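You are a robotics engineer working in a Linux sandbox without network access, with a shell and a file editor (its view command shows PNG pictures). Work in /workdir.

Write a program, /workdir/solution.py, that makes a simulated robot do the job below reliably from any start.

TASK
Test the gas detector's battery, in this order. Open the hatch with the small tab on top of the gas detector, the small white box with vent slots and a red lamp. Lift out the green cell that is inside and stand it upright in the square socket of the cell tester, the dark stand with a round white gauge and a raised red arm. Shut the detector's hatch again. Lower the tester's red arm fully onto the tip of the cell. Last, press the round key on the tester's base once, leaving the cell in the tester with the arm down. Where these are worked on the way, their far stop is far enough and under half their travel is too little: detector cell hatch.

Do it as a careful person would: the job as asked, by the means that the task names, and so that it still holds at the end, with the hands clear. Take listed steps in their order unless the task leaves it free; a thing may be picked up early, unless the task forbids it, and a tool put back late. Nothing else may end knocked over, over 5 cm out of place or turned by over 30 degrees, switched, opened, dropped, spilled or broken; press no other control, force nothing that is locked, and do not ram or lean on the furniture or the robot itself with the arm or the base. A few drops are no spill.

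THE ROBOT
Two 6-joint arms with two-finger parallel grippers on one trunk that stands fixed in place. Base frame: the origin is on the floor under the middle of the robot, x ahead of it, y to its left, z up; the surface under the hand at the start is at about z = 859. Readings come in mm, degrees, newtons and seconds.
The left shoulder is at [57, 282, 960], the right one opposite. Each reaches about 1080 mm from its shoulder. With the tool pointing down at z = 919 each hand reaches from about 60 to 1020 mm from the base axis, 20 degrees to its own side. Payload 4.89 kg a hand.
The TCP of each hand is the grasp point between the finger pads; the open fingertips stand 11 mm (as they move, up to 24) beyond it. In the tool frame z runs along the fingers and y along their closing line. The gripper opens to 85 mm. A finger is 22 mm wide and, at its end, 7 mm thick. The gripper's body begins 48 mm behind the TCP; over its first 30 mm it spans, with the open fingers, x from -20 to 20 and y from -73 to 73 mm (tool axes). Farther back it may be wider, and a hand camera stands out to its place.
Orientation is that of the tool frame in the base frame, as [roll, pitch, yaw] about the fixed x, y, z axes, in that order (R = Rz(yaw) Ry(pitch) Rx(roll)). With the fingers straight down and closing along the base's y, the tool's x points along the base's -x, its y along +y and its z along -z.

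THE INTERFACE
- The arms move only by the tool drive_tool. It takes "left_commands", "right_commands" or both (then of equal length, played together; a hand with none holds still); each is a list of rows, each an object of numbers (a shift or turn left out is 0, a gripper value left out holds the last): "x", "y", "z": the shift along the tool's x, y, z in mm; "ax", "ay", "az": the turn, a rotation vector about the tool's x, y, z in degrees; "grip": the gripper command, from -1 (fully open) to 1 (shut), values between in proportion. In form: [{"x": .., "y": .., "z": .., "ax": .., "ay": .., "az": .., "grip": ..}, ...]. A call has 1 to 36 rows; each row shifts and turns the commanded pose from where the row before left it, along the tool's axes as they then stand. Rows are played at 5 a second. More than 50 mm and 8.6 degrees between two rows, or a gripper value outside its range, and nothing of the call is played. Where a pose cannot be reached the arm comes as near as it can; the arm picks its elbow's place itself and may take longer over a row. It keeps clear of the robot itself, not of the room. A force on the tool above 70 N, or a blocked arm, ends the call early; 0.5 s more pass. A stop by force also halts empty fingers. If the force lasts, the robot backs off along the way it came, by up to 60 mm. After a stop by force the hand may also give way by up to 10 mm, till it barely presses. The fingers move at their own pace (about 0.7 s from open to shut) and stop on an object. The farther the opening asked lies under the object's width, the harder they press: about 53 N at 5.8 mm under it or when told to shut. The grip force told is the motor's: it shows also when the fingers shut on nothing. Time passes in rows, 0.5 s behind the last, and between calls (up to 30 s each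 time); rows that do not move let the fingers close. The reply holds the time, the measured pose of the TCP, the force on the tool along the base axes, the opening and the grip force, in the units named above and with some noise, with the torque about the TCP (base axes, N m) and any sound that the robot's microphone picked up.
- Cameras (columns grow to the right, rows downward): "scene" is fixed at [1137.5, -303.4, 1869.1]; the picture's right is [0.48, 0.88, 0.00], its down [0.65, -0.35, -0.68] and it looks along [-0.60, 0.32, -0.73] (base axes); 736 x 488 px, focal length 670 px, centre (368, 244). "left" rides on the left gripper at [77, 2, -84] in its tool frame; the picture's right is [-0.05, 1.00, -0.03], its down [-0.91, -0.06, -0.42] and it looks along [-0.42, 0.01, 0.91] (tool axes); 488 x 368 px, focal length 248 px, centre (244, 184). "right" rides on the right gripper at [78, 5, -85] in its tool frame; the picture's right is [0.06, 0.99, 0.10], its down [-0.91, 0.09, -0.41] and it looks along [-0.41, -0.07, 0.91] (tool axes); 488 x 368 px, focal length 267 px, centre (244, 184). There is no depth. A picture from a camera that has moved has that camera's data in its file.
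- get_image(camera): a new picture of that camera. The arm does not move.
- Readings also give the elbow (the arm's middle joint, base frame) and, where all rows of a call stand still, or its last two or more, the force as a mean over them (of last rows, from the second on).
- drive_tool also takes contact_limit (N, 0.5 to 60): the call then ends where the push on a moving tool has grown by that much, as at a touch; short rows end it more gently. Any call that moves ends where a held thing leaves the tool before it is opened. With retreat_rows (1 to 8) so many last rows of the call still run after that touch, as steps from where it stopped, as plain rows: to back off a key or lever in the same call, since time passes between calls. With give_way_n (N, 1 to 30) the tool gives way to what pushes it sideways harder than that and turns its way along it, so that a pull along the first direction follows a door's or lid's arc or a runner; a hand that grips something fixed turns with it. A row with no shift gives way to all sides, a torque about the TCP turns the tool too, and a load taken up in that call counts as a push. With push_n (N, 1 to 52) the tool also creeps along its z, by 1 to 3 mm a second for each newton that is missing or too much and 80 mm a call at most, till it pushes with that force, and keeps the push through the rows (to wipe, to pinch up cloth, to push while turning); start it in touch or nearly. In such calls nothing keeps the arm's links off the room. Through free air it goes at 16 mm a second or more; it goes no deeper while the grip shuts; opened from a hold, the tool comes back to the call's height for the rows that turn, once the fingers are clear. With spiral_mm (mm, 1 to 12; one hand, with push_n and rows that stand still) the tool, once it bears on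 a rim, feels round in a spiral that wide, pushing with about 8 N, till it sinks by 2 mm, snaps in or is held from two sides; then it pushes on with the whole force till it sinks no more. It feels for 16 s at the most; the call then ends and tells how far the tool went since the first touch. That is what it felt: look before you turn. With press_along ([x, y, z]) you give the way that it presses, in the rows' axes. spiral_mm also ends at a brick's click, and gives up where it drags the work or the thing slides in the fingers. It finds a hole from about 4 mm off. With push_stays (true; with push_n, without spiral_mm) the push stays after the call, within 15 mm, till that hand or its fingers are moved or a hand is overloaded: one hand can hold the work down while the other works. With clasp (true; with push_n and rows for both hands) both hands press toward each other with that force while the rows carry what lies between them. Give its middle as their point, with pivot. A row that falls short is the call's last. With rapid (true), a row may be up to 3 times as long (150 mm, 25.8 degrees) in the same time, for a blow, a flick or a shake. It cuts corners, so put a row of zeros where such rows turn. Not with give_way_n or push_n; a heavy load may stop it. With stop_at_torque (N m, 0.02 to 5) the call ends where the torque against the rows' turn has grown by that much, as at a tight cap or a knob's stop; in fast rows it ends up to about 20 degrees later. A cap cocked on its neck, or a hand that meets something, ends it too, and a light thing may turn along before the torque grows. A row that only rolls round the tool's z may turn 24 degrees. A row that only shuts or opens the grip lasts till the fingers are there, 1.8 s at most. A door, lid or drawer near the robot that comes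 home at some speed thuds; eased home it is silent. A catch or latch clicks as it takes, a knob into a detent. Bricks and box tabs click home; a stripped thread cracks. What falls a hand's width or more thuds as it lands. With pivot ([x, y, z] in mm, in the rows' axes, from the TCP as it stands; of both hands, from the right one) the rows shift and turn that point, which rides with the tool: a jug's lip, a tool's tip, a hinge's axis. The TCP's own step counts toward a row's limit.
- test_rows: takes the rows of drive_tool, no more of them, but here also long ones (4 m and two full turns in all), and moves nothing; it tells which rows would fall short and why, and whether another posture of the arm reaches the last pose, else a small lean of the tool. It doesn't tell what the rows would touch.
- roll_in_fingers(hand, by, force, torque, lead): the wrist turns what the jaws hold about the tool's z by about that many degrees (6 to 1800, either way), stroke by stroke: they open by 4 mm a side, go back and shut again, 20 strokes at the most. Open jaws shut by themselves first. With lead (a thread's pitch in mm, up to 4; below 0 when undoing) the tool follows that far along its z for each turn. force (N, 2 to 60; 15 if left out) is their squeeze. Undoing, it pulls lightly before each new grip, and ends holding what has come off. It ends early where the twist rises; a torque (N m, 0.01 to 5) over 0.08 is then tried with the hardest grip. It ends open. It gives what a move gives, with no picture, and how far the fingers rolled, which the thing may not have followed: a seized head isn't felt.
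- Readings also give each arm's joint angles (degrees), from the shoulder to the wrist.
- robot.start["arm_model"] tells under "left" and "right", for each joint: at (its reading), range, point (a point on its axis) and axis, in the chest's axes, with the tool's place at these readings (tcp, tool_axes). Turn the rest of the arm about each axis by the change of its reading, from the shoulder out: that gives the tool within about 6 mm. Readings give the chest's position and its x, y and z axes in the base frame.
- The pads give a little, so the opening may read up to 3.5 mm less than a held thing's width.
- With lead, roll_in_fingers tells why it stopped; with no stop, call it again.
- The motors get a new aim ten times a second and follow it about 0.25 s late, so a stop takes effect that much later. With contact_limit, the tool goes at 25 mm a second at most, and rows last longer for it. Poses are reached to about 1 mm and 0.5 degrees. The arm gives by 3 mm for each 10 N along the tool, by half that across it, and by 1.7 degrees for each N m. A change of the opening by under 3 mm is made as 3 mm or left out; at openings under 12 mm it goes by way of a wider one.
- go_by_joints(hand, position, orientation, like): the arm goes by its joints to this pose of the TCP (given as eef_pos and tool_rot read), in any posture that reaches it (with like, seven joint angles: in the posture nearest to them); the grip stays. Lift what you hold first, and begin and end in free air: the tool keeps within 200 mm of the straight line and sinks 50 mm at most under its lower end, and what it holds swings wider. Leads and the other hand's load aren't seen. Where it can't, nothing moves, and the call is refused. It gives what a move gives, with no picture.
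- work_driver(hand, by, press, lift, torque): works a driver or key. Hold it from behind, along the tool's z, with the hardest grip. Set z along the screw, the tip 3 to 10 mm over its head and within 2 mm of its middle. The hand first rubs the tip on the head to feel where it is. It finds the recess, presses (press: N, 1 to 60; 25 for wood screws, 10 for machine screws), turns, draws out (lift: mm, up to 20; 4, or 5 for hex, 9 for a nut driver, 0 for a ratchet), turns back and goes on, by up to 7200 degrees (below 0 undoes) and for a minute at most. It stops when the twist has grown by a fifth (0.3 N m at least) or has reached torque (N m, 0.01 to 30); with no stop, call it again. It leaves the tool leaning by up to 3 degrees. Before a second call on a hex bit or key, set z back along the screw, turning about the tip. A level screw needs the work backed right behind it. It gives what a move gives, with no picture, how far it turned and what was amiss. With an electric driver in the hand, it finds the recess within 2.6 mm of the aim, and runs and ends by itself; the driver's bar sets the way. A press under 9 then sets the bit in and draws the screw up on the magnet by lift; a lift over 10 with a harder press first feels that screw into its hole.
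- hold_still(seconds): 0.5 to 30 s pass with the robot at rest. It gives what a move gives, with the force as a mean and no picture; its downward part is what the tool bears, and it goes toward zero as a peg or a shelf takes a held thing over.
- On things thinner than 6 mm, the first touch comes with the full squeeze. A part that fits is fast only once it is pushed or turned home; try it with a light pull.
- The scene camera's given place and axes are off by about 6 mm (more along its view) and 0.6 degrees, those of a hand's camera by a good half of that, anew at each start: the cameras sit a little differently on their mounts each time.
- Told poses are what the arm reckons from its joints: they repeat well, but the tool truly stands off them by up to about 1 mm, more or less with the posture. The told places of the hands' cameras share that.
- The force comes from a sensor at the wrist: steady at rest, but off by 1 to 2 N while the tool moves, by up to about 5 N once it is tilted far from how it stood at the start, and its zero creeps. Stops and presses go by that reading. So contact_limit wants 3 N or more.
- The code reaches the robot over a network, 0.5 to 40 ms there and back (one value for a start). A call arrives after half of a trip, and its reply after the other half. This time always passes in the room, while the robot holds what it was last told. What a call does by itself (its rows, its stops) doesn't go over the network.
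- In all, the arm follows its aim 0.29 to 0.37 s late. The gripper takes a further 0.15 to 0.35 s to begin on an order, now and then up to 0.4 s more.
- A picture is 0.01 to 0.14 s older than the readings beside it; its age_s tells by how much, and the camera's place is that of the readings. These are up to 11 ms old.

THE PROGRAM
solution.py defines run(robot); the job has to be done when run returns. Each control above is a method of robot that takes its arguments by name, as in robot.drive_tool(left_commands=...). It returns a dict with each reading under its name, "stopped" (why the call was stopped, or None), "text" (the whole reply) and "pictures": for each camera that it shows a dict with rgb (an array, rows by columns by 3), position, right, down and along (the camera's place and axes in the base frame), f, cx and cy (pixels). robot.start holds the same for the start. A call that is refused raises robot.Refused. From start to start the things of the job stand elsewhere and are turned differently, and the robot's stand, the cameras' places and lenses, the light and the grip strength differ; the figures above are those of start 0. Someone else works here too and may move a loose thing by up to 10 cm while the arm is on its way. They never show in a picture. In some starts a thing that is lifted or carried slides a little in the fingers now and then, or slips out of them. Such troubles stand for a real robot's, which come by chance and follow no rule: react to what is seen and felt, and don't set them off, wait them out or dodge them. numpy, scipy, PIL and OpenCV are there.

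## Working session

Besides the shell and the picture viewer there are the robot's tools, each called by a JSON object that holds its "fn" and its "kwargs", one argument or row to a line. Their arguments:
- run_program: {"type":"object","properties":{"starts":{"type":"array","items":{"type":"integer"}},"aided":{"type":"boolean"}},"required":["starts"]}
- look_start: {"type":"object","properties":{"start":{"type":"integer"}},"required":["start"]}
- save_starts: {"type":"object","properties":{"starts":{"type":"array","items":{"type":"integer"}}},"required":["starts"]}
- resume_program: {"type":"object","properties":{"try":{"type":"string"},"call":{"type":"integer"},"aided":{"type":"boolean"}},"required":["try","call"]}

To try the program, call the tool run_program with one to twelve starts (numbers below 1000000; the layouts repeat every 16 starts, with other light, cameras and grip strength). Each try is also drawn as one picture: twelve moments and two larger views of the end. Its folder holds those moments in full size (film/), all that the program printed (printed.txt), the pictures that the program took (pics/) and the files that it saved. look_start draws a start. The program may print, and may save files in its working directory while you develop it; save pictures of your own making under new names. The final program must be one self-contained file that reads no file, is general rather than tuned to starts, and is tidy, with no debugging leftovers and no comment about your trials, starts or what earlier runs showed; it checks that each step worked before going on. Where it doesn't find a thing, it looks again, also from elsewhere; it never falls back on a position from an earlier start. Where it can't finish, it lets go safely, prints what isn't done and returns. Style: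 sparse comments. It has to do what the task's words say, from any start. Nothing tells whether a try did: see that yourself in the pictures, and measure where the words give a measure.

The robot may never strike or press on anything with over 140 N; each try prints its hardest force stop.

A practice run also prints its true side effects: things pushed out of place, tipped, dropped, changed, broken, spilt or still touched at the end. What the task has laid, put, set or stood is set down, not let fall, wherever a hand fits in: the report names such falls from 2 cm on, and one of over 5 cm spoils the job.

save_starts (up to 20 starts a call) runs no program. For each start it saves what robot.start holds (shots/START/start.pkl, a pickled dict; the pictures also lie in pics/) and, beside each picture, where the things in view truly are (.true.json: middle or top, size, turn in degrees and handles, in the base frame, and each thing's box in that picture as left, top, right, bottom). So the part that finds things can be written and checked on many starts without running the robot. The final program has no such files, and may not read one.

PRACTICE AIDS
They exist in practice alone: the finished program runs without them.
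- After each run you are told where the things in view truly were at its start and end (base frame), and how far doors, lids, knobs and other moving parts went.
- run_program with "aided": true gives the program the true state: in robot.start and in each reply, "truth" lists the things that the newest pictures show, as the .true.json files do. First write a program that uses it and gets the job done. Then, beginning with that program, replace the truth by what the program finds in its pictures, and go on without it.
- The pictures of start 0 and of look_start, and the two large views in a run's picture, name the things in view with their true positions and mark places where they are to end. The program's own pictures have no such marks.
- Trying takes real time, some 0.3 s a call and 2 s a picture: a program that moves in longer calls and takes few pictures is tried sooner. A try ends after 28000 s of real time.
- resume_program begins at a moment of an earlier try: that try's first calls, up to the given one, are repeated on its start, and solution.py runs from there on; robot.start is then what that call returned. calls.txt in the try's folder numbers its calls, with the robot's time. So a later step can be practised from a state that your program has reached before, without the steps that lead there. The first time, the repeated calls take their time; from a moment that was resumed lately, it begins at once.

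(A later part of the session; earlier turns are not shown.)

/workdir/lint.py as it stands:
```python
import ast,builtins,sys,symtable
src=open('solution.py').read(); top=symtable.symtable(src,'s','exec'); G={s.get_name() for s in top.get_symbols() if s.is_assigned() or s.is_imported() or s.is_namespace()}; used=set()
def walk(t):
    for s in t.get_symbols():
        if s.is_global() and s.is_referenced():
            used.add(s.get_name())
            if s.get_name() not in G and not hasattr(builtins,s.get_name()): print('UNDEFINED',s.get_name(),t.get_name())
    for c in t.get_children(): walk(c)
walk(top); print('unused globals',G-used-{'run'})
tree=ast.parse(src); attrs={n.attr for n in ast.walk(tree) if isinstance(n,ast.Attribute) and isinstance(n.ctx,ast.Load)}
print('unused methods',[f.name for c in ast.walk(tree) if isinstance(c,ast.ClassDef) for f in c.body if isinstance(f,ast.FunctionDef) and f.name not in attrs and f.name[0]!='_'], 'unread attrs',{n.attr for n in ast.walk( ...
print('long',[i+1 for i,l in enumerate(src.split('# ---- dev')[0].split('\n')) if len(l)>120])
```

```bash
cd /workdir && cat build.sh && wc -l src/*.py && cat src/e_job.py
```

```text
#!/bin/sh
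cd /workdir; cat src/[a-z]_*.py "$@" > solution.py; python -m py_compile solution.py; wc -l solution.py
python lint.py
  116 src/a_geom.py
  351 src/b_sight.py
  129 src/c_robot.py
  150 src/d_scout.py
  355 src/e_job.py
 1101 total


# ---------------------------------------------------------------- the job

# The point that the held cell will rest on, in the tool's axes, and how the tool has to stand for that:
# its bearing from the tester's front and its tilt. Held without tilt, the cell lies.
Held = namedtuple("Held", "foot bearing tilt")


class Job(Scout):
    def __init__(self, robot):
        super().__init__(robot)
        self.left_hold, self.drawn = None, np.zeros(3)

    def achieve(self, thing, attempt, done, tries):
        """Makes the attempt and looks at the thing, until `done` accepts what was felt and seen."""
        trouble = Trouble(f"the {thing.name} did not end up as it should")
        for _ in range(tries):
            try:
                felt = attempt()
            except Trouble as mishap:
                felt, trouble = None, mishap
                print(f"Looking again: {mishap}.")
                self.withdraw()
            self.track(thing)
            if done(felt):
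                return
        raise trouble

    def withdraw(self):
        if not self.right.holds(CELL_WIDTH * self.scale):
            self.held = None
        if not self.held and 4 < self.right.width < 26:
            self.right.grip(self.right.width + 14)
        self.right.lift(45)

    def stand_clear(self):
        """Sets down whatever the hands hold and takes them away."""
        for action in (self.withdraw, self.set_cell_down, self.return_detector, self.let_go):
            try:
                action()
            except Trouble as trouble:
                print(f"While standing clear: {trouble}.")

    # -- holding the detector

    def steady(self, place):
        self.left_hold = place
        self.left.creep(place)
        self.left.grip(SHUT)
        if not self.left.holds(DETECTOR_WIDTH * self.scale):
            raise Trouble("the left hand did not get hold of the detector")

    def hold_rear(self):
        if self.left_hold is None:
            axes, place = lean(-self.detector.axes[:, 0], 45), self.detector.at((-42, 0, 45))
            self.left.follow([(place - 110 * axes[:, 2] + 30 * UP, axes), (place - 65 * axes[:, 2], axes)], opening=74)
            self.steady(place)

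    def let_go(self, park=True):
        """The left hand sets the detector down, opens and goes clear."""
        left = self.left
        if self.left_hold is not None:
            if left.place[2] > self.left_hold[2] + 2 and left.width < 60:
                left.move(np.append(left.aim[0][:2], self.left_hold[2]), slack=np.inf, contact_limit=30)
            left.grip(OPEN)
            self.left_hold = None
            left.move(left.place - 75 * left.axes[:, 2], slack=np.inf)
        if park:
            height = max(min(self.bench.level[0] + 200, self.survey_height), left.place[2])
            left.follow([(np.append(spot, height), left.axes) for spot in (left.place[:2], PARKED)], slack=np.inf)

    def slide_detector(self, shift):
        self.hold_rear()
        self.left.move(self.left.aim[0] + shift, step=8)
        self.detector.pose[:2] += shift[:2]
        self.drawn += shift

    def return_detector(self):
        if self.drawn.any():
            self.slide_detector(-self.drawn)

    def way_into_reach(self):
        """How far the detector has to be drawn toward the robot for the right hand to work its tab."""
        detector = self.detector
        way = unit(np.cross(UP, self.tester.at((0, 0, 0)) - detector.at((0, 0, 0))))
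        way *= -np.sign(way[0])
        for shift in np.outer((0, 40, 70, 100), way):
            if self.right.reaches([(detector.at((70, 0, 175)) + shift, lean(detector.axes[:, 0], 12))]):
                break
        return shift

    def take_hold(self):
        """Leaves the detector within reach, its hatch out of the catch and its rear in the left hand."""
        try:
            if self.left_hold is not None:
                self.let_go()
            shift = np.zeros(3) if self.drawn.any() else self.way_into_reach()
            if shift.any():
                self.slide_detector(shift)
                self.let_go()
                self.track(self.detector)
            if self.detector.angle < 5:
                self.unlatch()
            self.hold_rear()
        except Trouble:
            self.withdraw()
            self.let_go()
            raise

    # -- the hatch

    def unlatch(self):
        """Pulls the tab out of its catch while the left hand straddles the detector and holds it down."""
        left, right, detector = self.left, self.right, self.detector
        ahead, across, _ = detector.axes.T
        axes = lean(ahead, 13)
        tab = detector.at((55, 0, 78), detector.angle) + 1.5 * ahead - 8 * UP - axes @ (-11, 0, TIP)
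        straddle = detector.at((12, 0, 91)) - 20 * ahead - 36 * UP
        self.travel(tab + 70 * UP + 45 * ahead, axes, OPEN)
        left.move(straddle + 110 * UP, lean(-ahead, 5))
        self.glance(detector)
        left.move(straddle + 60 * UP, opening=70)
        self.steady(straddle)
        right.move(tab + 25 * UP + 10 * ahead, opening=36)
        right.creep(tab)
        self.pull_tab(across)
        right.grip(36)
        right.follow([(right.place + 14 * (ahead + UP), axes), (tab + 70 * UP + 45 * ahead, axes)])
        self.let_go(park=False)

    def pull_tab(self, across):
        left, right = self.left, self.right
        left_rest, rest, left_start, start = left.force, right.force, left.place, right.place
        right.grip(SHUT)
        twist = 0
        for _ in range(24):
            pull, push = (rest - right.force)[2], (left.force - left_rest)[2]
            rise, left_rise = (right.place - start)[2], (left.place - left_start)[2]
            if rise > 13 + 0.3 * max(pull, 0) or right.width < 14 or left_rise < -6:
                break
            # The left hand answers the pull and its moment, so that the detector stays flat on the bench.
            sink = np.clip((min(61, 1.15 * pull + 4 + 5 * max(left_rise - 0.7, 0)) - push) / 2.8, -12, 3)
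            nod = 0.085 * (pull + 3) - twist
            stopped = self.rig.drive({left: [left.row(-sink * UP, nod * across)], right: [right.row(2 * UP)]})
            twist = 0 if stopped else twist + nod
        self.rig.drive({hand: hand.rows([(hand.place, hand.axes)])[:1] for hand in (left, right)})

    def swing(self, goal):
        """Pinches the tab lightly and leads it round the hinge."""
        right, detector = self.right, self.detector
        (ahead, across, _), angle = detector.axes.T, detector.angle

        def leaning(degrees):
            return lean(ahead, 12 + 0.22 * degrees)

        def outward(degrees):
            return 20 * unit(turn(-across, degrees) @ ahead - leaning(degrees)[:, 2])

        axes, corner = leaning(angle), 1 if angle + goal < 124 else -1
        slant = np.radians(np.clip(78 - 45 * corner - 1.22 * angle, -45, 45))
        place = detector.at((57, 0, 80 - 4 * np.tan(slant)), angle) - axes @ (-11 * corner, 0, TIP)
        self.travel(place - 45 * axes[:, 2], axes, 36)
        right.move(place + outward(angle))
        right.creep(place)
        right.grip(TAB_WIDTH * self.scale - 3)
        if not right.holds(TAB_WIDTH * self.scale):
            raise Trouble("the fingers missed the hatch's tab")
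        offset = (place - detector.at((61, 0, 80), angle)) @ axes
        right.follow([(detector.at((61, 0, 80), a) + leaning(a) @ offset, leaning(a))
                      for a in np.linspace(angle, goal, 12)[1:]])
        right.grip(36)
        right.move(right.place + outward(goal))

    def press_hatch(self):
        axes = lean(self.detector.axes[:, 0], 12)
        shut, ajar = (self.detector.at((60, 0, 84), a) - axes @ (11, 0, TIP) for a in (0, self.detector.angle))
        self.travel(shut + 50 * UP, axes, SHUT)
        self.right.move(ajar + 5 * UP)
        clicks, rest = self.rig.clicks, self.right.force
        self.right.touch(shut - 3 * UP)
        home = self.right.press(clicks, rest, 2, 40)
        self.right.lift(60)
        return home

    def open_hatch(self):
        def attempt():
            if self.left_hold is None or self.detector.angle < 5:
                self.take_hold()
            else:
                self.swing(64 if self.detector.angle < 50 else 131)

        self.achieve(self.detector, attempt, lambda _: self.detector.angle > 120 and self.left_hold is not None, 8)

    def shut_hatch(self):
        def attempt():
            if self.detector.angle < 14:
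                return self.press_hatch()
            self.swing(60 if self.detector.angle > 80 else 6)
            return False

        self.track(self.detector)
        self.achieve(self.detector, attempt, lambda home: home and self.detector.angle < 3.5, 6)
        self.return_detector()
        self.let_go()

    # -- the cell

    def pinch_cell(self, place, axes, foot, bearing, tilt):
        right = self.right
        self.travel(place - 85 * axes[:, 2], axes, 26)
        right.creep(place)
        right.grip(SHUT)
        self.check_grip()
        self.held = Held((foot - right.place) @ right.axes * (1, 0, 1), bearing, tilt)
        right.move(right.place + 34 * UP, step=6)

    def take_standing_cell(self, foot, side, tilt, aside=0):
        axes = lean(side, tilt)
        place = foot + (26 * self.scale + 7.5) * UP + aside * side - TIP * axes[:, 2]
        self.pinch_cell(place, axes, foot, 12, tilt)
        self.right.move(place + 90 * UP + 30 * side, step=20)

    def take_fallen_cell(self, cell):
        """A lying cell is taken aslant by its tip if it lies ready before the tester, else by its middle."""
        tip, middle = cell.axes[:, 0], cell.at((0, 0, 0))
        if cell.angle:
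            away = min((thing.way_to(middle) for thing in (self.tester, self.detector)), key=np.linalg.norm)
            self.take_standing_cell(middle, unit(away + 0.1 * self.front), 8, 6)
        elif np.linalg.norm(middle - self.tester.at(BEFORE_TESTER)) < 30 and tip @ self.tester.axes[:, 0] > 0.93:
            cell.bench[0], axes = self.bench.level[0], lean(-tip, -45)
            self.pinch_cell(cell.at((20, 0, 2)) - axes @ (-11, 0, TIP), axes, cell.at((-24.5, 0, 7)), 12, 45)
        else:
            sign = 1 if tip @ self.front > 0 else -1
            self.pinch_cell(middle + (TIP + 3) * UP, lean(sign * tip, 0), middle, 90 * sign, 0)

    def fetch_cell(self):
        self.track(self.detector)
        fallen = None if self.cell_stands_in(self.detector, CELL_SEAT) else self.seek_cell()
        if fallen:
            self.take_fallen_cell(fallen)
        else:
            self.take_standing_cell(self.detector.at(CELL_SEAT), self.detector.axes[:, 0], 22)

    def resting_pose(self, spot):
        """The pose of the right hand in which the held cell rests on a spot given in the tester's axes."""
        axes = lean(turn(UP, self.held.bearing) @ self.front, self.held.tilt)
        return self.tester.at(spot) - axes @ self.held.foot, axes

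    def release_cell(self):
        self.right.grip(CELL_WIDTH * self.scale + 5)
        self.held = None
        self.right.lift(110)

    def set_cell_down(self):
        if self.held:
            place, axes = self.resting_pose(BEFORE_TESTER)
            self.travel(place + 70 * UP, axes)
            self.right.touch(place - 10 * UP)
            self.release_cell()

    def check_grip(self):
        if not self.right.holds(CELL_WIDTH * self.scale):
            raise Trouble("the cell is not between the fingers")

    def insert_cell(self):
        right, (seated, axes) = self.right, self.resting_pose(SOCKET)

        def sunk():
            self.check_grip()
            return right.place[2] < seated[2] + 13

        self.travel(seated + 90 * UP, axes)
        self.check_grip()
        self.glance(self.tester)
        # The cell may have slid between the pads, so the socket is felt for along that line.
        for shift in np.outer((0, 8, -8), np.cross(UP, axes[:, 1])):
            right.move(seated + shift + 42 * UP)
            right.touch(seated + shift - 5 * UP)
            if not sunk():
                right.drive([{}] * 3, push_n=6, spiral_mm=6, press_along=(-UP @ right.axes).tolist())
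            if sunk():
                self.release_cell()
                return
            right.lift(15)
        self.set_cell_down()
        raise Trouble("the cell did not go into the socket")

    def move_cell(self):
        def attempt():
            if not self.held:
                self.fetch_cell()
            if self.held.tilt:
                self.insert_cell()
            else:
                self.set_cell_down()

        self.achieve(self.tester, attempt, lambda _: not self.held and self.cell_stands_in(self.tester, SOCKET), 7)

    # -- the tester

    def sweep_arm(self):
        right, tester = self.right, self.tester
        axes = lean(self.front, 15)
        arc = [tester.at(ARM_HINGE + (48, 0, 2), a) - 7 * tester.axes[:, 0] - TIP * axes[:, 2]
               for a in np.linspace(max(tester.angle, 10) + 17, 8, 20)]
        self.travel(arc[0] + 50 * UP, axes, SHUT)
        self.glance(tester)
        right.creep(arc[0])
        clicks, rest = self.rig.clicks, right.force
        right.follow([(place, axes) for place in arc[1:]])
        home = right.press(clicks, rest, 2, 40)
        right.lift(70)
        return home

    def lower_arm(self):
        self.achieve(self.tester, self.sweep_arm, lambda home: home and self.tester.angle < 6, 3)

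    def push_key(self):
        right, tester = self.right, self.tester
        axes = lean(turn(UP, 45) @ self.front, 28)
        place = tester.at(KEY) - axes @ (9, 0, TIP)
        self.travel(place + 90 * UP, axes, SHUT)
        self.glance(tester)
        right.move(place + 10 * UP)
        clicks, rest = self.rig.clicks, right.force
        right.move(place + 2 * UP)
        pressed = right.press(clicks, rest, 1.5, 24)
        right.lift(120)
        return pressed

    def press_key(self):
        clicks = self.rig.clicks
        # Only the approach is tried again: the key is to be pressed once.
        self.achieve(self.tester, self.push_key, lambda pressed: pressed is not None, 3)
        if self.rig.clicks == clicks:
            raise Trouble("no click came from the key")
        if self.tester.angle > 6:
            raise Trouble("the red arm did not stay down")


def run(robot):
    job = Job(robot)
    steps = [("finding the things", job.find_things), ("opening the hatch", job.open_hatch),
             ("standing the cell in the tester", job.move_cell), ("shutting the hatch", job.shut_hatch),
             ("lowering the red arm", job.lower_arm), ("pressing the key", job.press_key)]
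    for i, (_, step) in enumerate(steps):
        try:
            step()
        except Trouble as trouble:
            print(f"Stopped, as {trouble}. Not done: {', '.join(name for name, _ in steps[i:])}.")
            break
    else:
        print("The cell has been tested.")
    job.stand_clear()
```

```bash
cd /workdir && cat src/d_scout.py && cat dev/fault.py
```

```text
# ---------------------------------------------------------------- getting about and looking

SURVEY = [(420, -200), (480, 60), (620, -120), (620, 140), (320, 100), (330, -330), (600, -380)]
PARKED = (400, 480)
RIGHT_BASE = np.array([60, -420, 0])
BEFORE_TESTER = (10, -115, 0)


class Scout:
    """Finds the things with the right hand's camera and keeps track of them."""

    def __init__(self, robot):
        self.rig, self.bench = Rig(robot), Bench()
        self.left, self.right = self.rig.left, self.rig.right
        self.tester, self.detector = self.bench.tester, self.bench.detector
        self.survey_height = (self.left.place[2] + self.right.place[2]) / 2 + 30
        self.held, self.clearest, self.latest = None, {}, {}
        first = self.snap()
        self.far = [first]
        self.lens, self.gaze = (first.eye - self.right.place) @ first.tool, first.axes[:, 2] @ first.tool

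    @property
    def scale(self):
        return self.tester.scale

    @property
    def front(self):
        """The way that the tester's gauge faces."""
        return -self.tester.axes[:, 1]

    def route(self, place, axes):
        """The right hand's way to a pose over the tops of the things, or None if it is out of reach."""
        def over(point, inward):
            rise = max(self.bench.level[0] + 140 * self.scale + (55 if self.held else 32) - point[2], 0)
            return point + rise * UP + inward * rise * unit((RIGHT_BASE - point) * (1, 1, 0))

        start, start_axes = self.right.aim
        for inward in (0, 0.7):
            poses = [(over(start, inward), start_axes), (over(place, inward), axes), (place, axes)]
            if self.right.reaches(poses):
                return poses
        return None

    def travel(self, place, axes, opening=None, poses=None):
        poses = poses or self.route(place, axes)
        if not poses:
            raise Trouble("the place is out of the right hand's reach")
        self.right.follow(poses, opening=opening)
        if opening is not None and abs(self.right.width - opening) > 3:
            self.right.grip(opening)

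    def snap(self, camera="right"):
        picture = self.rig.call("get_image", camera=camera)["pictures"][camera]
        blind = self.left.parts() + self.right.parts()
        return View(picture, blind, self.right.axes, self.bench.mount) if camera == "right" else View(picture, blind)

    def look(self, target, side, stands, distance=230):
        """Pictures of a point from each (bearing from `side`, tilt), leaning as far as the reach needs."""
        views = []
        for bearing, tilt in stands:
            for extra in range(0, 41, 8):
                axes = turn(np.cross(UP, RIGHT_BASE - target), extra) @ lean(turn(UP, bearing) @ side, tilt)
                place = target - axes @ (self.lens + distance * self.gaze)
                poses = self.route(place, axes)
                if poses:
                    self.travel(place, axes, None if self.held else OPEN, poses)
                    views.append(self.snap())
                    break
        return views

    def survey(self, spot):
        self.right.move(np.append(spot, self.survey_height), lean(-X, 0), slack=np.inf)
        self.far = self.far[-2:] + [self.snap()]

    def find_tester(self):
        bench, tester = self.bench, self.tester
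        others = [self.snap("left"), self.snap("scene")]
        self.left.move(np.append(PARKED, self.survey_height), lean(-X, 0), slack=100)
        self.survey(SURVEY[0])
        for spot in SURVEY[1:]:
            self.survey(spot)
            for place in red_places(others + self.far)[:3]:
                bench.reset(place[2] - 92)
                if bench.search(tester, self.far, place, 70, level=True) > 0.32:
                    near = self.look(tester.at((-10, -10, 60)), self.front, ((-40, -15), (0, 12), (60, 0)))
                    tester.nudge(near, grid(30, 5, 30), (-6, 0, 6), 5)
                    bench.fit([tester], near, (12, 10, 8, 8, 6, 5, 4, 3, 2), mount=True, level=True)
                    self.clearest[tester] = bench.follow(tester, near)
                    if self.clearest[tester] > 0.42:
                        return near
        raise Trouble("the cell tester was not found")

    def find_things(self):
        bench, tester, detector = self.bench, self.tester, self.detector
        near, close = self.find_tester(), []
        for spot in SURVEY[2:]:
            detector.pose[3] = 0
            if bench.search(detector, self.far + near + close, tester.pose, 400) > 0.25:
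                close = self.look(detector.at((0, 0, 65)), self.front, ((0, 12), (45, -10), (90, 12)))
                bench.search(detector, close, detector.pose.copy(), 90)
                self.clearest[detector] = bench.follow(detector, close)
                if self.clearest[detector] > 0.4:
                    bench.fit([tester, detector], near + close, (5, 4, 3, 3, 2, 2, 1.5, 1.5), mount=True, level=True)
                    return
            self.survey(spot)
        raise Trouble("the gas detector was not found")

    def track(self, thing):
        """Looks at a thing anew, and seeks it if it has been moved."""
        for distance in (230, 260, 300, 230):
            if thing is self.detector:
                views = self.look(thing.at((15, 0, 65)), thing.axes[:, 0], ((-50, 0), (0, 12)), distance)
            else:
                target = thing.at((-10, 40, 80) if self.held else (-10, -10, 60))
                views = self.look(target, self.front, ((45, 0), (0, 10)), distance)
            before, self.latest[thing] = thing.pose.copy(), views
            if self.bench.follow(thing, views) > 0.68 * self.clearest[thing]:
                return
            thing.pose[:] = before
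            if self.bench.search(thing, views, before, 150) < 0.5 * self.clearest[thing]:
                thing.pose[:] = before
        raise Trouble(f"the {thing.name} is no longer to be seen")

    def glance(self, thing):
        """Makes sure from where the hand is that the thing has stayed in its place."""
        shifts = grid(16, 2)
        merits = thing.match([self.snap()], 2, shifts)
        if merits.max() < 0.5 * self.clearest[thing] or np.linalg.norm(shifts[merits.argmax()]) > 3:
            raise Trouble(f"the {thing.name} has been moved")

    def cell_stands_in(self, thing, seat):
        """Whether the latest pictures show green just over the seat and none beside it."""
        close, wide = (sum(view.area(is_green, thing.at(seat + 30 * UP), radius) for view in self.latest[thing])
                       for radius in (13, 24))
        return close > 8 and wide < 1.2 * close + 3

    def seek_cell(self):
        """A fallen cell, sought all round the tester, or None."""
        for spot in (BEFORE_TESTER, (-170, -110, 0), (-130, 70, 0), (110, 40, 0)):
            target = self.tester.at(spot) + 27 * UP
            for view in self.look(target, self.front, ((0, -10),), 360):
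                rated = [(-np.linalg.norm(place - target), place) for place in green_places(view, target[2])]
                for place in distinct([pair for pair in rated if pair[0] > -220], 40)[:2]:
                    views = self.look(place, self.front, ((-50, -20), (0, 0), (60, -20)), 280)
                    cell = fallen_cell(views, place, self.scale)
                    if cell:
                        return cell
        return None


import os
MODE = {200: ("drop", .6), 202: ("drop", .1), 203: ("drop", .3), 204: ("drop", 0), 205: ("drop", 1), 135: ("drop", .4)}
KEYS = {205: [652.0, 411.0, 1055.0], 140: [508.0, 236.0, 1171.0], 201: [518.0, 214.0, 1092.0], 137: [525.0, 196.0, 1118.0], 203: [508.0, 236.0, 1222.0], 15: [537.0, 336.0, 1194.0], 134: [497.0, 259.0, 1186.0], 143: [537.0, 350.0, 1189.0], 135: [418.0, 225.0, 1283.0], 129: [503.0, 248.0, 1238.0], 133: [523.0, 201.0, 1156.0], 130: [533.0, 173.0, 1188.0], 200: [646.0, 183.0, 1051.0], 131: [546.0, 125.0, 1132.0], 136: [531.0, 180.0, 1089.0], 202: [667.0, 302.0, 1047.0], 141: [501.0, 355.0, 1054.0], 132: [406.0, 246.0, 1270.0], 204: [496.0, 260.0, 1245.0]}
_init = Job.__init__
def init(self, robot):
    _init(self, robot)
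    p = np.array(robot.start["left_eef_pos"])
    n = min(KEYS, key=lambda k: np.linalg.norm(p - KEYS[k]))
    self.mode = MODE.get(n, (None, 0)) if np.linalg.norm(p - KEYS[n]) < 2 else (None, 0)
    print("fault", self.mode); self.fired = set()
Job.__init__ = init
def once(self, kind, tag):
    if self.mode[0] == kind and tag not in self.fired:
        self.fired.add(tag); return True
_ins, _open, _key = Job.insert_cell, Job.open_hatch, Job.press_key
def insert_cell(self):
    right, k = self.right, self.mode[1]
    if once(self, "drop", 0):
        goal, axes = self.resting_pose(SOCKET)
        right.move(right.place + k * (goal - right.place) * (1, 1, 0), axes if k > 0.4 else None)
        right.drive([{}] * 4, 30); right.grip(SHUT)
    if once(self, "slide", 0):
        goal, axes = self.resting_pose(SOCKET)
        self.held.foot[:] += k * np.cross(UP, axes[:, 1]) @ axes
    if once(self, "moved", 0):
        self.tester.pose[:3] += k * np.array([-70, -40, 12])
    if self.mode[0] == "giveup": raise Trouble("test")
    try: return _ins(self)
    finally: self.snap()
def open_hatch(self):
    if once(self, "moved", 1): self.detector.pose[:3] += self.mode[1] * np.array([-60, 70, -20])
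    return _open(self)
def press_key(self):
    if once(self, "moved", 2): self.tester.pose[:3] += self.mode[1] * np.array([20, -10, 3])
    return _key(self)
Job.insert_cell, Job.open_hatch, Job.press_key = insert_cell, open_hatch, press_key
```

```bash
cd /workdir && cat src/a_geom.py src/b_sight.py
```

```text
"""Tests the gas detector's cell: the left hand steadies the detector, the right one looks and works."""
from collections import namedtuple
from itertools import combinations, product

import cv2
import numpy as np
from scipy.spatial.transform import Rotation

X, Y, UP = np.eye(3)


class Trouble(Exception):
    """A step could not be done."""


# ---------------------------------------------------------------- geometry

def unit(v):
    v = np.asarray(v, float)
    return v / np.maximum(np.linalg.norm(v, axis=-1, keepdims=True), 1e-9)


def spin(vector):
    return cv2.Rodrigues(np.radians(np.asarray(vector, float)))[0]


def turn(axis, degrees):
    return spin(unit(axis) * degrees)


def lean(side, degrees):
    """Tool axes with the fingers down, the camera toward `side` and the wrist tilted that way."""
    return turn(np.cross(UP, side), degrees) @ np.column_stack([side, np.cross(side, UP), -UP])


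def grid(reach, step, rise=0):
    flat, high = (np.arange(-(span // step), span // step + 1) * step for span in (reach, rise))
    return np.stack(np.meshgrid(flat, flat, high), -1).reshape(-1, 3).astype(float)


def distinct(rated, apart):
    """The vectors of (merit, vector) pairs, best first, without those close to a better one."""
    best = []
    for _, vector in sorted(rated, key=lambda pair: -pair[0]):
        if all(np.linalg.norm(vector - other) > apart for other in best):
            best.append(vector)
    return best


Part = namedtuple("Part", "centre axes half bevel round")


def box(x0, x1, y0, y1, z0, z1, bevel=0.0):
    low, high = np.array([x0, y0, z0], float), np.array([x1, y1, z1], float)
    return Part((low + high) / 2, np.eye(3), np.abs(high - low) / 2, bevel, False)


def rod(centre, axis, radius, length):
    side = unit(np.cross(axis, X if abs(axis[0]) < 0.8 else Y))
    axes = np.column_stack([side, np.cross(axis, side), axis])
    return Part(np.array(centre, float), axes, np.array([radius, radius, length / 2]), 0.0, True)


def moved(parts, origin, axes, scale=1.0):
    return [Part(origin + scale * axes @ p.centre, axes @ p.axes, scale * p.half, scale * p.bevel, p.round)
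            for p in parts]


def hidden(points, eye, parts):
    """Which of the points lie behind one of the parts, seen from the eye."""
    out = np.zeros(len(points), bool)
    for part in parts:
        half = np.maximum(part.half - 0.3 * part.bevel - 0.3, 0.05)
        start = (eye - part.centre) @ part.axes
        ray = (points - eye) @ part.axes + 1e-9
        a, b = (-half - start) / ray, (half - start) / ray
        near, far = np.minimum(a, b).max(1), np.maximum(a, b).min(1)
        if part.round:
            square = (ray[:, :2] ** 2).sum(1)
            middle = -ray[:, :2] @ start[:2] / square
            reach = np.sqrt(np.maximum(middle ** 2 - (start[:2] @ start[:2] - half[0] ** 2) / square, 0))
            near, far = np.maximum(near, middle - reach), np.minimum(far, middle + reach)
        out |= (near < far) & (near < 1) & (near > 0)
    return out


def outline(part, eye, spacing):
    """Points on a part's sharp edges and silhouettes, and their directions, in its own axes."""
    eye, half, bevel = (eye - part.centre) @ part.axes, part.half, part.bevel
    points, ways = [np.zeros((0, 3))], [np.zeros((0, 3))]

    def line(middle, way, reach):
        count = max(1, round(2 * reach / spacing))
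        points.append(middle + np.outer((np.arange(count) + 0.5) / count * 2 - 1, way * reach))
        ways.append(np.tile(way, (count, 1)))

    if part.round:
        angles = np.linspace(0, 2 * np.pi, max(8, round(2 * np.pi * half[0] / spacing)), endpoint=False)
        ring = np.column_stack([np.cos(angles), np.sin(angles), 0 * angles])
        for end in (1, -1)[:1 + (half[2] > 2)]:
            points.append(ring * half[0] + end * np.sign(eye[2]) * half[2] * UP)
            ways.append(np.cross(UP, ring))
        if half[2] > 2:
            angle = np.degrees(np.arccos(min(1, half[0] / np.hypot(*eye[:2]))))
            for sign in (1, -1):
                line(turn(UP, sign * angle) @ unit(eye * [1, 1, 0]) * half[0], UP, half[2])
    else:
        for i, j, k in ((0, 1, 2), (1, 2, 0), (2, 0, 1)):
            for signs in ((1, 1), (1, -1), (-1, 1), (-1, -1)):
                middle = np.zeros(3)
                middle[[j, k]] = signs * (half[[j, k]] - bevel)
                facing = (eye - middle)[[j, k]] * signs - bevel
                if facing.max() > 0 and (bevel == 0 or facing.min() < 0):
                    middle[[j, k]] += bevel * unit(np.abs(facing[::-1])) * signs
                    line(middle, np.eye(3)[i], half[i] - bevel)
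    return np.concatenate(points), np.concatenate(ways)


# ---------------------------------------------------------------- shapes

HATCH_HINGE, CELL_SEAT, CELL_PIVOT = np.array([12, 0, 84.0]), np.array([30, 0, 30.0]), np.array([-8.75, 0, 15.75])
ARM_HINGE, SOCKET, KEY = np.array([-50, -26, 66.4]), np.array([-19, -26, 14.0]), np.array([31, -26, 20.5])
CELL_WIDTH, TAB_WIDTH, DETECTOR_WIDTH = 14.2, 20, 50

DETECTOR = [box(-54.4, 54.9, -24.8, 24.8, 1, 30, 4.3), box(-54.4, 55.4, -25.1, 25.1, 28, 56.6),
            box(-54.6, 13.3, -25.1, 25.1, 53.8, 84.6, 6), rod((-22, 0, 86), UP, 12.5, 3),
            rod((0, -25.3, 41.2), Y, 4.8, 1)]
HATCH = [box(13, 55, -25, 25, 56.3, 84), box(55, 65, -10, 10, 78, 82)]
TESTER = [box(-55.3, 55.6, -47.2, 46.9, 0.5, 14.4, 3.7), box(-38.2, 50.6, 2.7, 46.7, 14, 94.6, 7.6),
          box(-35.7, -2, -42.8, -8.8, 14, 39), box(-27, -11, -34, -18, 38.9, 39.1),
          box(-52.7, -46.4, -33, -18, 14, 67.4), rod((31, -26, 19), UP, 11, 3), rod((6, -3.1, 58), Y, 28, 2)]
ARM = [box(-52.4, 3.1, -33.3, -17.3, 65, 67), rod((-19, -25.5, 64.4), UP, 7.4, 1)]
CELL = [rod((-6, 0, 7), X, 7.1, 37), rod((18.5, 0, 7), X, 6.6, 12)]


def fingertip(width):
    """How far the fingertips stand beyond the TCP at this opening."""
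    return np.sqrt(57.5 ** 2 - (width / 2 - 5.6) ** 2) - 33


def gripper(width):
    half, tip = width / 2, fingertip(width)
    parts = [box(-20, 20, -40, 40, -80, -48), rod((0, 0, -180), UP, 42, 220), box(62, 120, -25, 25, -135, -75)]
    for side in (1, -1):
        parts += [box(-14, 14, side * (half - 1), side * (half + 8), tip - 38, tip),
                  box(-15, 15, side * (half - 2), side * (half + 16), tip - 52, tip - 30),
                  box(-20, 20, side * (half / 2 + 4), side * (half + 32), tip - 95, tip - 48)]
    return parts


# ---------------------------------------------------------------- pictures

class View:
    """A picture. `blind` are the parts that block it, `mount` is the camera's error in the `tool` axes."""

    def __init__(self, picture, blind, tool=np.eye(3), mount=np.zeros(6)):
        self.rgb = cv2.GaussianBlur(np.asarray(picture["rgb"], np.float32), (0, 0), 0.6)
        self.told_eye = np.array(picture["position"], float)
        self.told_axes = np.column_stack([picture["right"], picture["down"], picture["along"]])
        self.focal, self.middle = picture["f"], np.array([picture["cx"], picture["cy"]]) - 0.5
        self.size = np.array(self.rgb.shape[1::-1])
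        self.blind, self.tool, self.mount, self.maps = blind, tool, mount, {}

    @property
    def eye(self):
        return self.told_eye + self.tool @ self.mount[:3]

    @property
    def axes(self):
        return spin(self.tool @ self.mount[3:]) @ self.told_axes

    def project(self, points):
        local = (points - self.eye) @ self.axes
        return self.middle + self.focal * local[..., :2] / np.maximum(local[..., 2:], 1e-3)

    def ray(self, pixels):
        return unit(np.insert((pixels - self.middle) / self.focal, 2, 1, -1) @ self.axes.T)

    def unblocked(self):
        pixels = np.stack(np.meshgrid(*(np.arange(1.5, count, 4) for count in self.size)), -1)
        free = ~hidden(self.eye + 2000 * self.ray(pixels.reshape(-1, 2)), self.eye, self.blind)
        return cv2.resize(free.reshape(pixels.shape[:2]).astype(np.uint8), self.rgb.shape[1::-1]) > 0

    def holds(self, pixels):
        return ((pixels > 3) & (pixels < self.size - 4)).all(-1)

    def shows(self, points, parts=()):
        return self.holds(self.project(points)) & ~hidden(points, self.eye, [*self.blind, *parts])

    def index(self, pixels):
        pixels = np.clip(pixels + 0.5, 0, self.size - 1).astype(int)
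        return pixels[..., 1], pixels[..., 0]

    def edges(self, parts, spacing):
        """The visible edge points of the parts, their normals in the picture and the part each lies on."""
        eye = self.eye
        lines = [outline(part, eye, spacing) for part in parts]
        points = np.concatenate([part.centre + line[0] @ part.axes.T for part, line in zip(parts, lines)])
        ways = np.concatenate([line[1] @ part.axes.T for part, line in zip(parts, lines)])
        owners = np.repeat(np.arange(len(parts)), [len(line[0]) for line in lines])
        keep = self.shows(points, parts) & (np.abs((unit(points - eye) * ways).sum(1)) < 0.94)
        normals = unit(self.project(points + ways) - self.project(points))[:, ::-1] * [1, -1]
        return points[keep], normals[keep], owners[keep]

    def edge_strength(self, pixels, normals, slack):
        """From 0 to 1: is there an edge with this normal within about `slack` pixels?"""
        if slack not in self.maps:
            image = cv2.GaussianBlur(np.sqrt(self.rgb + 20), (0, 0), 0.5)
            dx, dy = (cv2.Sobel(image, -1, *order) / 8 for order in ((1, 0), (0, 1)))
            a, b = (dx * dx - dy * dy).sum(2), 2 * (dx * dy).sum(2)
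            power, angle = np.hypot(a, b), np.arctan2(b, a) / 2
            layers = []
            for k in range(12):
                layer = (power / (power + 0.1) * np.cos(angle - k * np.pi / 12) ** 12).astype(np.float32)
                layer = cv2.GaussianBlur(cv2.dilate(layer, np.ones((2 * slack - 1,) * 2)), (0, 0), 0.5 * slack)
                layers.append(layer - cv2.blur(layer, (12 * slack + 1,) * 2) / 2)
            self.maps[slack] = np.stack(layers, -1)
        layer = np.rint(np.arctan2(normals[:, 1], normals[:, 0]) * 12 / np.pi).astype(int) % 12
        return self.maps[slack][(*self.index(pixels), layer)] * self.holds(pixels)

    def nearest_edge(self, pixels, normals, radius):
        """The distance along each normal to the likeliest edge, and how clear that edge is."""
        steps = np.arange(-radius - 1, radius + 1.1, 0.5)
        across = pixels[:, None] + steps[:, None] * normals[:, None]
        along = normals[:, None, ::-1] * [1, -1]
        profile = np.mean([cv2.remap(self.rgb, (across + shift * along).astype(np.float32), None, cv2.INTER_CUBIC,
                                     borderMode=cv2.BORDER_REPLICATE) for shift in (-1.5, 0, 1.5)], 0)
        slope = np.linalg.norm(profile[:, 2:] - profile[:, :-2], axis=2)
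        a, b, c, steps = slope[:, :-2], slope[:, 1:-1], slope[:, 2:], steps[2:-2]
        merit = ((b >= a) & (b > c)) * b / (b + 25) * np.exp(-(steps / radius) ** 2)
        best = np.arange(len(pixels)), merit.argmax(1)
        a, b, c = a[best], b[best], c[best]
        offsets = steps[best[1]] + np.clip(0.25 * (a - c) / np.minimum(a - 2 * b + c, -1e-6), -0.3, 0.3)
        return offsets, b * b / (b * b + 225) * (merit[best] > 0)

    def area(self, colour, point, radius):
        """How many square millimetres of a colour are seen within `radius` of the point."""
        per_mm = self.focal / max((point - self.eye) @ self.axes[:, 2], 30)
        pixels = np.argwhere(colour(self.rgb))[:, ::-1]
        return (np.linalg.norm(pixels - self.project(point), axis=1) < radius * per_mm).sum() / per_mm ** 2

    def blobs(self, colour, bridge):
        """The pixels of the largest patches of a colour; gaps up to `bridge` radians are closed."""
        kernel = np.ones((int(bridge * self.focal) | 1,) * 2)
        mask = cv2.morphologyEx(colour(self.rgb).astype(np.uint8), cv2.MORPH_CLOSE, kernel)
        count, labels, stats, _ = cv2.connectedComponentsWithStats(mask)
        order = sorted(range(1, count), key=lambda i: -stats[i, 4])[:12]
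        return [np.argwhere(labels == i)[:, ::-1] for i in order if stats[i, 4] >= 10]


def is_red(rgb):
    red, green, blue = np.moveaxis(rgb, -1, 0)
    return (red > 1.7 * green + 12) & (red > 1.5 * blue) & (green - blue < 0.2 * (red - blue))


def is_green(rgb):
    red, green, blue = np.moveaxis(rgb, -1, 0)
    return (green > 1.18 * red + 6) & (green > 1.12 * blue + 6)


def darkness(rgb):
    return 255 - rgb.max(-1)


def whiteness(rgb):
    return 2 * rgb.min(-1) - rgb.max(-1)


# ---------------------------------------------------------------- things

class Thing:
    """A body with a hinged flap. `pose` is x, y, yaw and the flap's angle; `bench` is height and scale.

    At its `spots` the thing stands out from the bench by its `tone`.
    """

    def __init__(self, name, bench, pose, body, flap=(), hinge=np.zeros(3), tone=None, spots=()):
        self.name, self.bench, self.pose = name, bench, pose
        self.body, self.flap, self.hinge, self.tone, self.spots = body, flap, hinge, tone, spots

    @property
    def scale(self):
        return self.bench[1]

    @property
    def angle(self):
        return self.pose[3]

    @property
    def axes(self):
        return turn(UP, self.pose[2])

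    def at(self, local, angle=0):
        """Where a point of the body is, or one of the flap when that stands at `angle`."""
        local = self.hinge + (np.asarray(local) - self.hinge) @ turn(-Y, angle).T
        return np.append(self.pose[:2], self.bench[0]) + self.scale * local @ self.axes.T

    def parts(self):
        return (moved(self.body, self.at((0, 0, 0)), self.axes, self.scale)
                + moved(self.flap, self.at((0, 0, 0), self.angle), self.axes @ turn(-Y, self.angle), self.scale))

    def way_to(self, point):
        """The shortest level way from the thing's base to the point."""
        local, half = (point - self.at((0, 0, 0))) @ self.axes, self.scale * self.body[0].half
        return self.axes @ (local - np.clip(local, -half, half)) * (1, 1, 0)

    def match(self, views, slack=2, shifts=np.zeros((1, 3)), spacing=4):
        """How well the thing's edges, under each of the shifts, agree with the pictures."""
        parts, total, count = self.parts(), np.zeros(len(shifts)), 100 / spacing
        for view in views:
            points, normals, _ = view.edges(parts, spacing)
            total += view.edge_strength(view.project(points + shifts[:, None]), normals, slack).sum(1)
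            count += len(points)
        return total / count

    def guesses(self, views, middle, reach):
        """The likeliest poses within `reach` of `middle`: first by tone against the surroundings, then by edges."""
        masks, near, tiles = [(self.tone(view.rgb), view.unblocked()) for view in views], grid(30, 5), []
        ring = [turn(UP, a) @ (90, 0, 40) for a in range(0, 360, 30)]

        def mean_tone(spots):
            total = seen = 0
            for view, (tone, unblocked) in zip(views, masks):
                pixels = view.project(self.at(spots) + near[:, None])
                index = view.index(pixels)
                shown = view.holds(pixels) & unblocked[index]
                total, seen = total + (shown * tone[index]).mean(1), seen + shown.mean(1)
            return total / (seen + 0.01), np.minimum(seen, 1)

        def contrast(spots):
            inside, seen = mean_tone(spots)
            return (inside - around) * seen

        for self.pose[:2] in grid(reach + 32, 65)[:, :2] + middle[:2]:
            around, _ = mean_tone(ring)
            if contrast([(0, 0, 14), (0, 0, 30)]).max() > 15:
                for self.pose[2] in range(0, 360, 8):
                    tiles.append((contrast(self.spots), self.pose.copy()))
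        poses = []
        for stands_out, self.pose[:] in sorted(tiles, key=lambda tile: -tile[0].max())[:max(reach, 150)]:
            merit = self.match(views, 3, near, 12) * np.clip(stands_out / 40, 0, 1)
            poses.append((merit.max(), self.pose + np.append(near[merit.argmax()], 0)))
        return distinct(poses, 14)[:6]

    def nudge(self, views, shifts, turns, slack):
        """Takes the best of the poses close to the present one."""
        yaw, merits = self.pose[2], []
        for self.pose[2] in yaw + np.array(turns):
            merits.append(self.match(views, slack, shifts, 8))
        best_turn, best_shift = np.unravel_index(np.argmax(merits), np.shape(merits))
        self.pose[2] = yaw + turns[best_turn]
        self.pose[:2] += shifts[best_shift, :2]
        self.bench[0] += shifts[best_shift, 2]

    def scan_flap(self, views):
        merits = {}
        for self.pose[3] in range(0, 133, 3):
            merits[self.angle] = self.match(views, shifts=grid(1, 1)).max()
        self.pose[3] = max(merits, key=merits.get)


class Bench:
    """What is known of the camera's mount, the bench and the two things on it."""

    def __init__(self):
        self.state = np.zeros(16)
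        self.mount, self.level = self.state[:6], self.state[6:8]
        self.tester = Thing("cell tester", self.level, self.state[8:12], TESTER, ARM, ARM_HINGE, darkness,
                            [*product((-48, 48), (-40, 40), [14]), *product((-28, 40), (15, 35), [92]),
                             (-19, -36, 30), (10, -40, 14)])
        self.detector = Thing("gas detector", self.level, self.state[12:], DETECTOR, HATCH, HATCH_HINGE, whiteness,
                              [*product((-46, 0, 46), (-17, 17), (10, 76))])

    def reset(self, height):
        self.state[:] = 0
        self.level[:], self.tester.pose[3] = (height, 1), 116

    def fit(self, things, views, radii, mount=False, level=False):
        """Pulls the things' edges onto those in the pictures."""
        spread = np.r_[np.multiply(mount, [4, 4, 4, 0.4, 0.4, 0.4]), np.multiply(level, [20, 0.06]), [20] * 8]
        before = self.state.copy()
        before[:6] = 0
        for radius in radii:
            rows, misses = [np.eye(16)], [(before - self.state) / np.where(spread, spread, np.inf)]
            for thing, view in product(things, views):
                points, normals, owners = view.edges(thing.parts(), 3)
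                if len(points) == 0:
                    continue
                offsets, clear = view.nearest_edge(view.project(points), normals, radius)
                weights = np.sqrt(clear / (1 + (3.5 * offsets / radius) ** 2)) / max(radius, 2)
                local = (points - view.eye) @ view.axes
                slope = np.column_stack([normals, -(normals * local[:, :2]).sum(1) / local[:, 2]])
                slope = (slope * view.focal / local[:, 2:]) @ view.axes.T
                foot, first = thing.at((0, 0, 0)), 8 if thing is self.tester else 12

                def about(centre):
                    return np.radians(np.cross(points - centre, slope))

                change = np.zeros((len(points), 16))
                change[:, :3], change[:, 3:6] = -slope @ view.tool, -about(view.eye) @ view.tool
                change[:, 6], change[:, 7] = slope[:, 2], (slope * (points - foot)).sum(1) / thing.scale
                change[:, first:first + 2], change[:, first + 2] = slope[:, :2], about(foot)[:, 2]
                change[:, first + 3] = about(thing.at(thing.hinge)) @ -thing.axes[:, 1] * (owners >= len(thing.body))
                rows.append(change * spread * weights[:, None])
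                misses.append(offsets * weights)
            self.state += spread * np.linalg.lstsq(np.concatenate(rows), np.concatenate(misses), rcond=None)[0]

    def follow(self, thing, views):
        """Updates a thing that may have shifted a little and whose flap may have turned; tells the match."""
        thing.nudge(views, grid(12, 2), (-6, -3, 0, 3, 6), 2)
        thing.scan_flap(views)
        self.fit([thing], views, (5, 4, 3))
        thing.scan_flap(views)
        self.fit([thing], views, (3, 2, 2, 1.5))
        return thing.match(views)[0]

    def search(self, thing, views, middle, reach, level=False):
        """Finds the thing within `reach` of `middle`, turned any way; tells how well it matches."""
        start, results = self.state.copy(), []
        for pose in thing.guesses(views, middle, reach):
            self.state[:], thing.pose[:] = start, pose
            self.fit([thing], views, (6, 5, 4, 3, 3, 2), level=level)
            results.append((thing.match(views)[0], self.state.copy()))
        merit, self.state[:] = max(results, key=lambda result: result[0], default=(0, start))
        return merit


def red_places(views):
    """Places where the rays to red patches meet, those seen by the most views first."""
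    Ray = namedtuple("Ray", "view way size")
    rays = [Ray(view, view.ray((blob.min(0) + blob.max(0)) / 2), np.sqrt(len(blob)) / view.focal)
            for view in views for blob in view.blobs(is_red, 0.05)]
    places = []
    for one, other in combinations(rays, 2):
        if one.view is other.view or abs(one.way @ other.way) > 0.98:
            continue
        place = meeting([one, other])
        hits = [ray for ray in rays if np.linalg.norm(np.cross(place - ray.view.eye, ray.way)) < 16
                and 4 < (place - ray.view.eye) @ ray.way * ray.size < 45]
        count = len({ray.view for ray in hits})
        if count > 1:
            places.append((count + sum(ray.size for ray in hits), meeting(hits)))
    return distinct(places, 25)


def meeting(rays):
    flat = [np.eye(3) - np.outer(ray.way, ray.way) for ray in rays]
    return np.linalg.lstsq(sum(flat), sum(f @ ray.view.eye for f, ray in zip(flat, rays)), rcond=None)[0]


def green_places(view, height):
    """Where the green patches of a picture are, if they lie at this height."""
    ways = [view.ray(blob.mean(0)) for blob in view.blobs(is_green, 0.1)]
    return [view.eye + way * (height - view.eye[2]) / way[2] for way in ways if way[2] < -0.3]


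def fallen_cell(views, place, scale):
    """The cell near the place, or None. At angle 0 it lies with its tip along its x axis, at 90 it stands."""
    cells = []
    for angle, flip in ((0, 0), (0, 180), (90, 0)):
        cell = Thing("cell", np.array([place[2], scale]), np.append(place[:2], (0, angle)), [], CELL, CELL_PIVOT)
        cell.nudge(views, grid(30, 3, 33), range(0, 360, 10), 2)
        cell.nudge(views, grid(3, 1, 3), range(flip - 8, flip + 9, 2), 1)
        foot, tip = (sum(view.area(is_green, cell.at((x, 0, 7), angle), 6) for view in views) for x in (-21, 21))
        if foot > 2 * tip + 20 and cell.match(views)[0] > 0.25:
            cells.append(cell)
    return max(cells, key=lambda cell: cell.match(views)[0], default=None)
```

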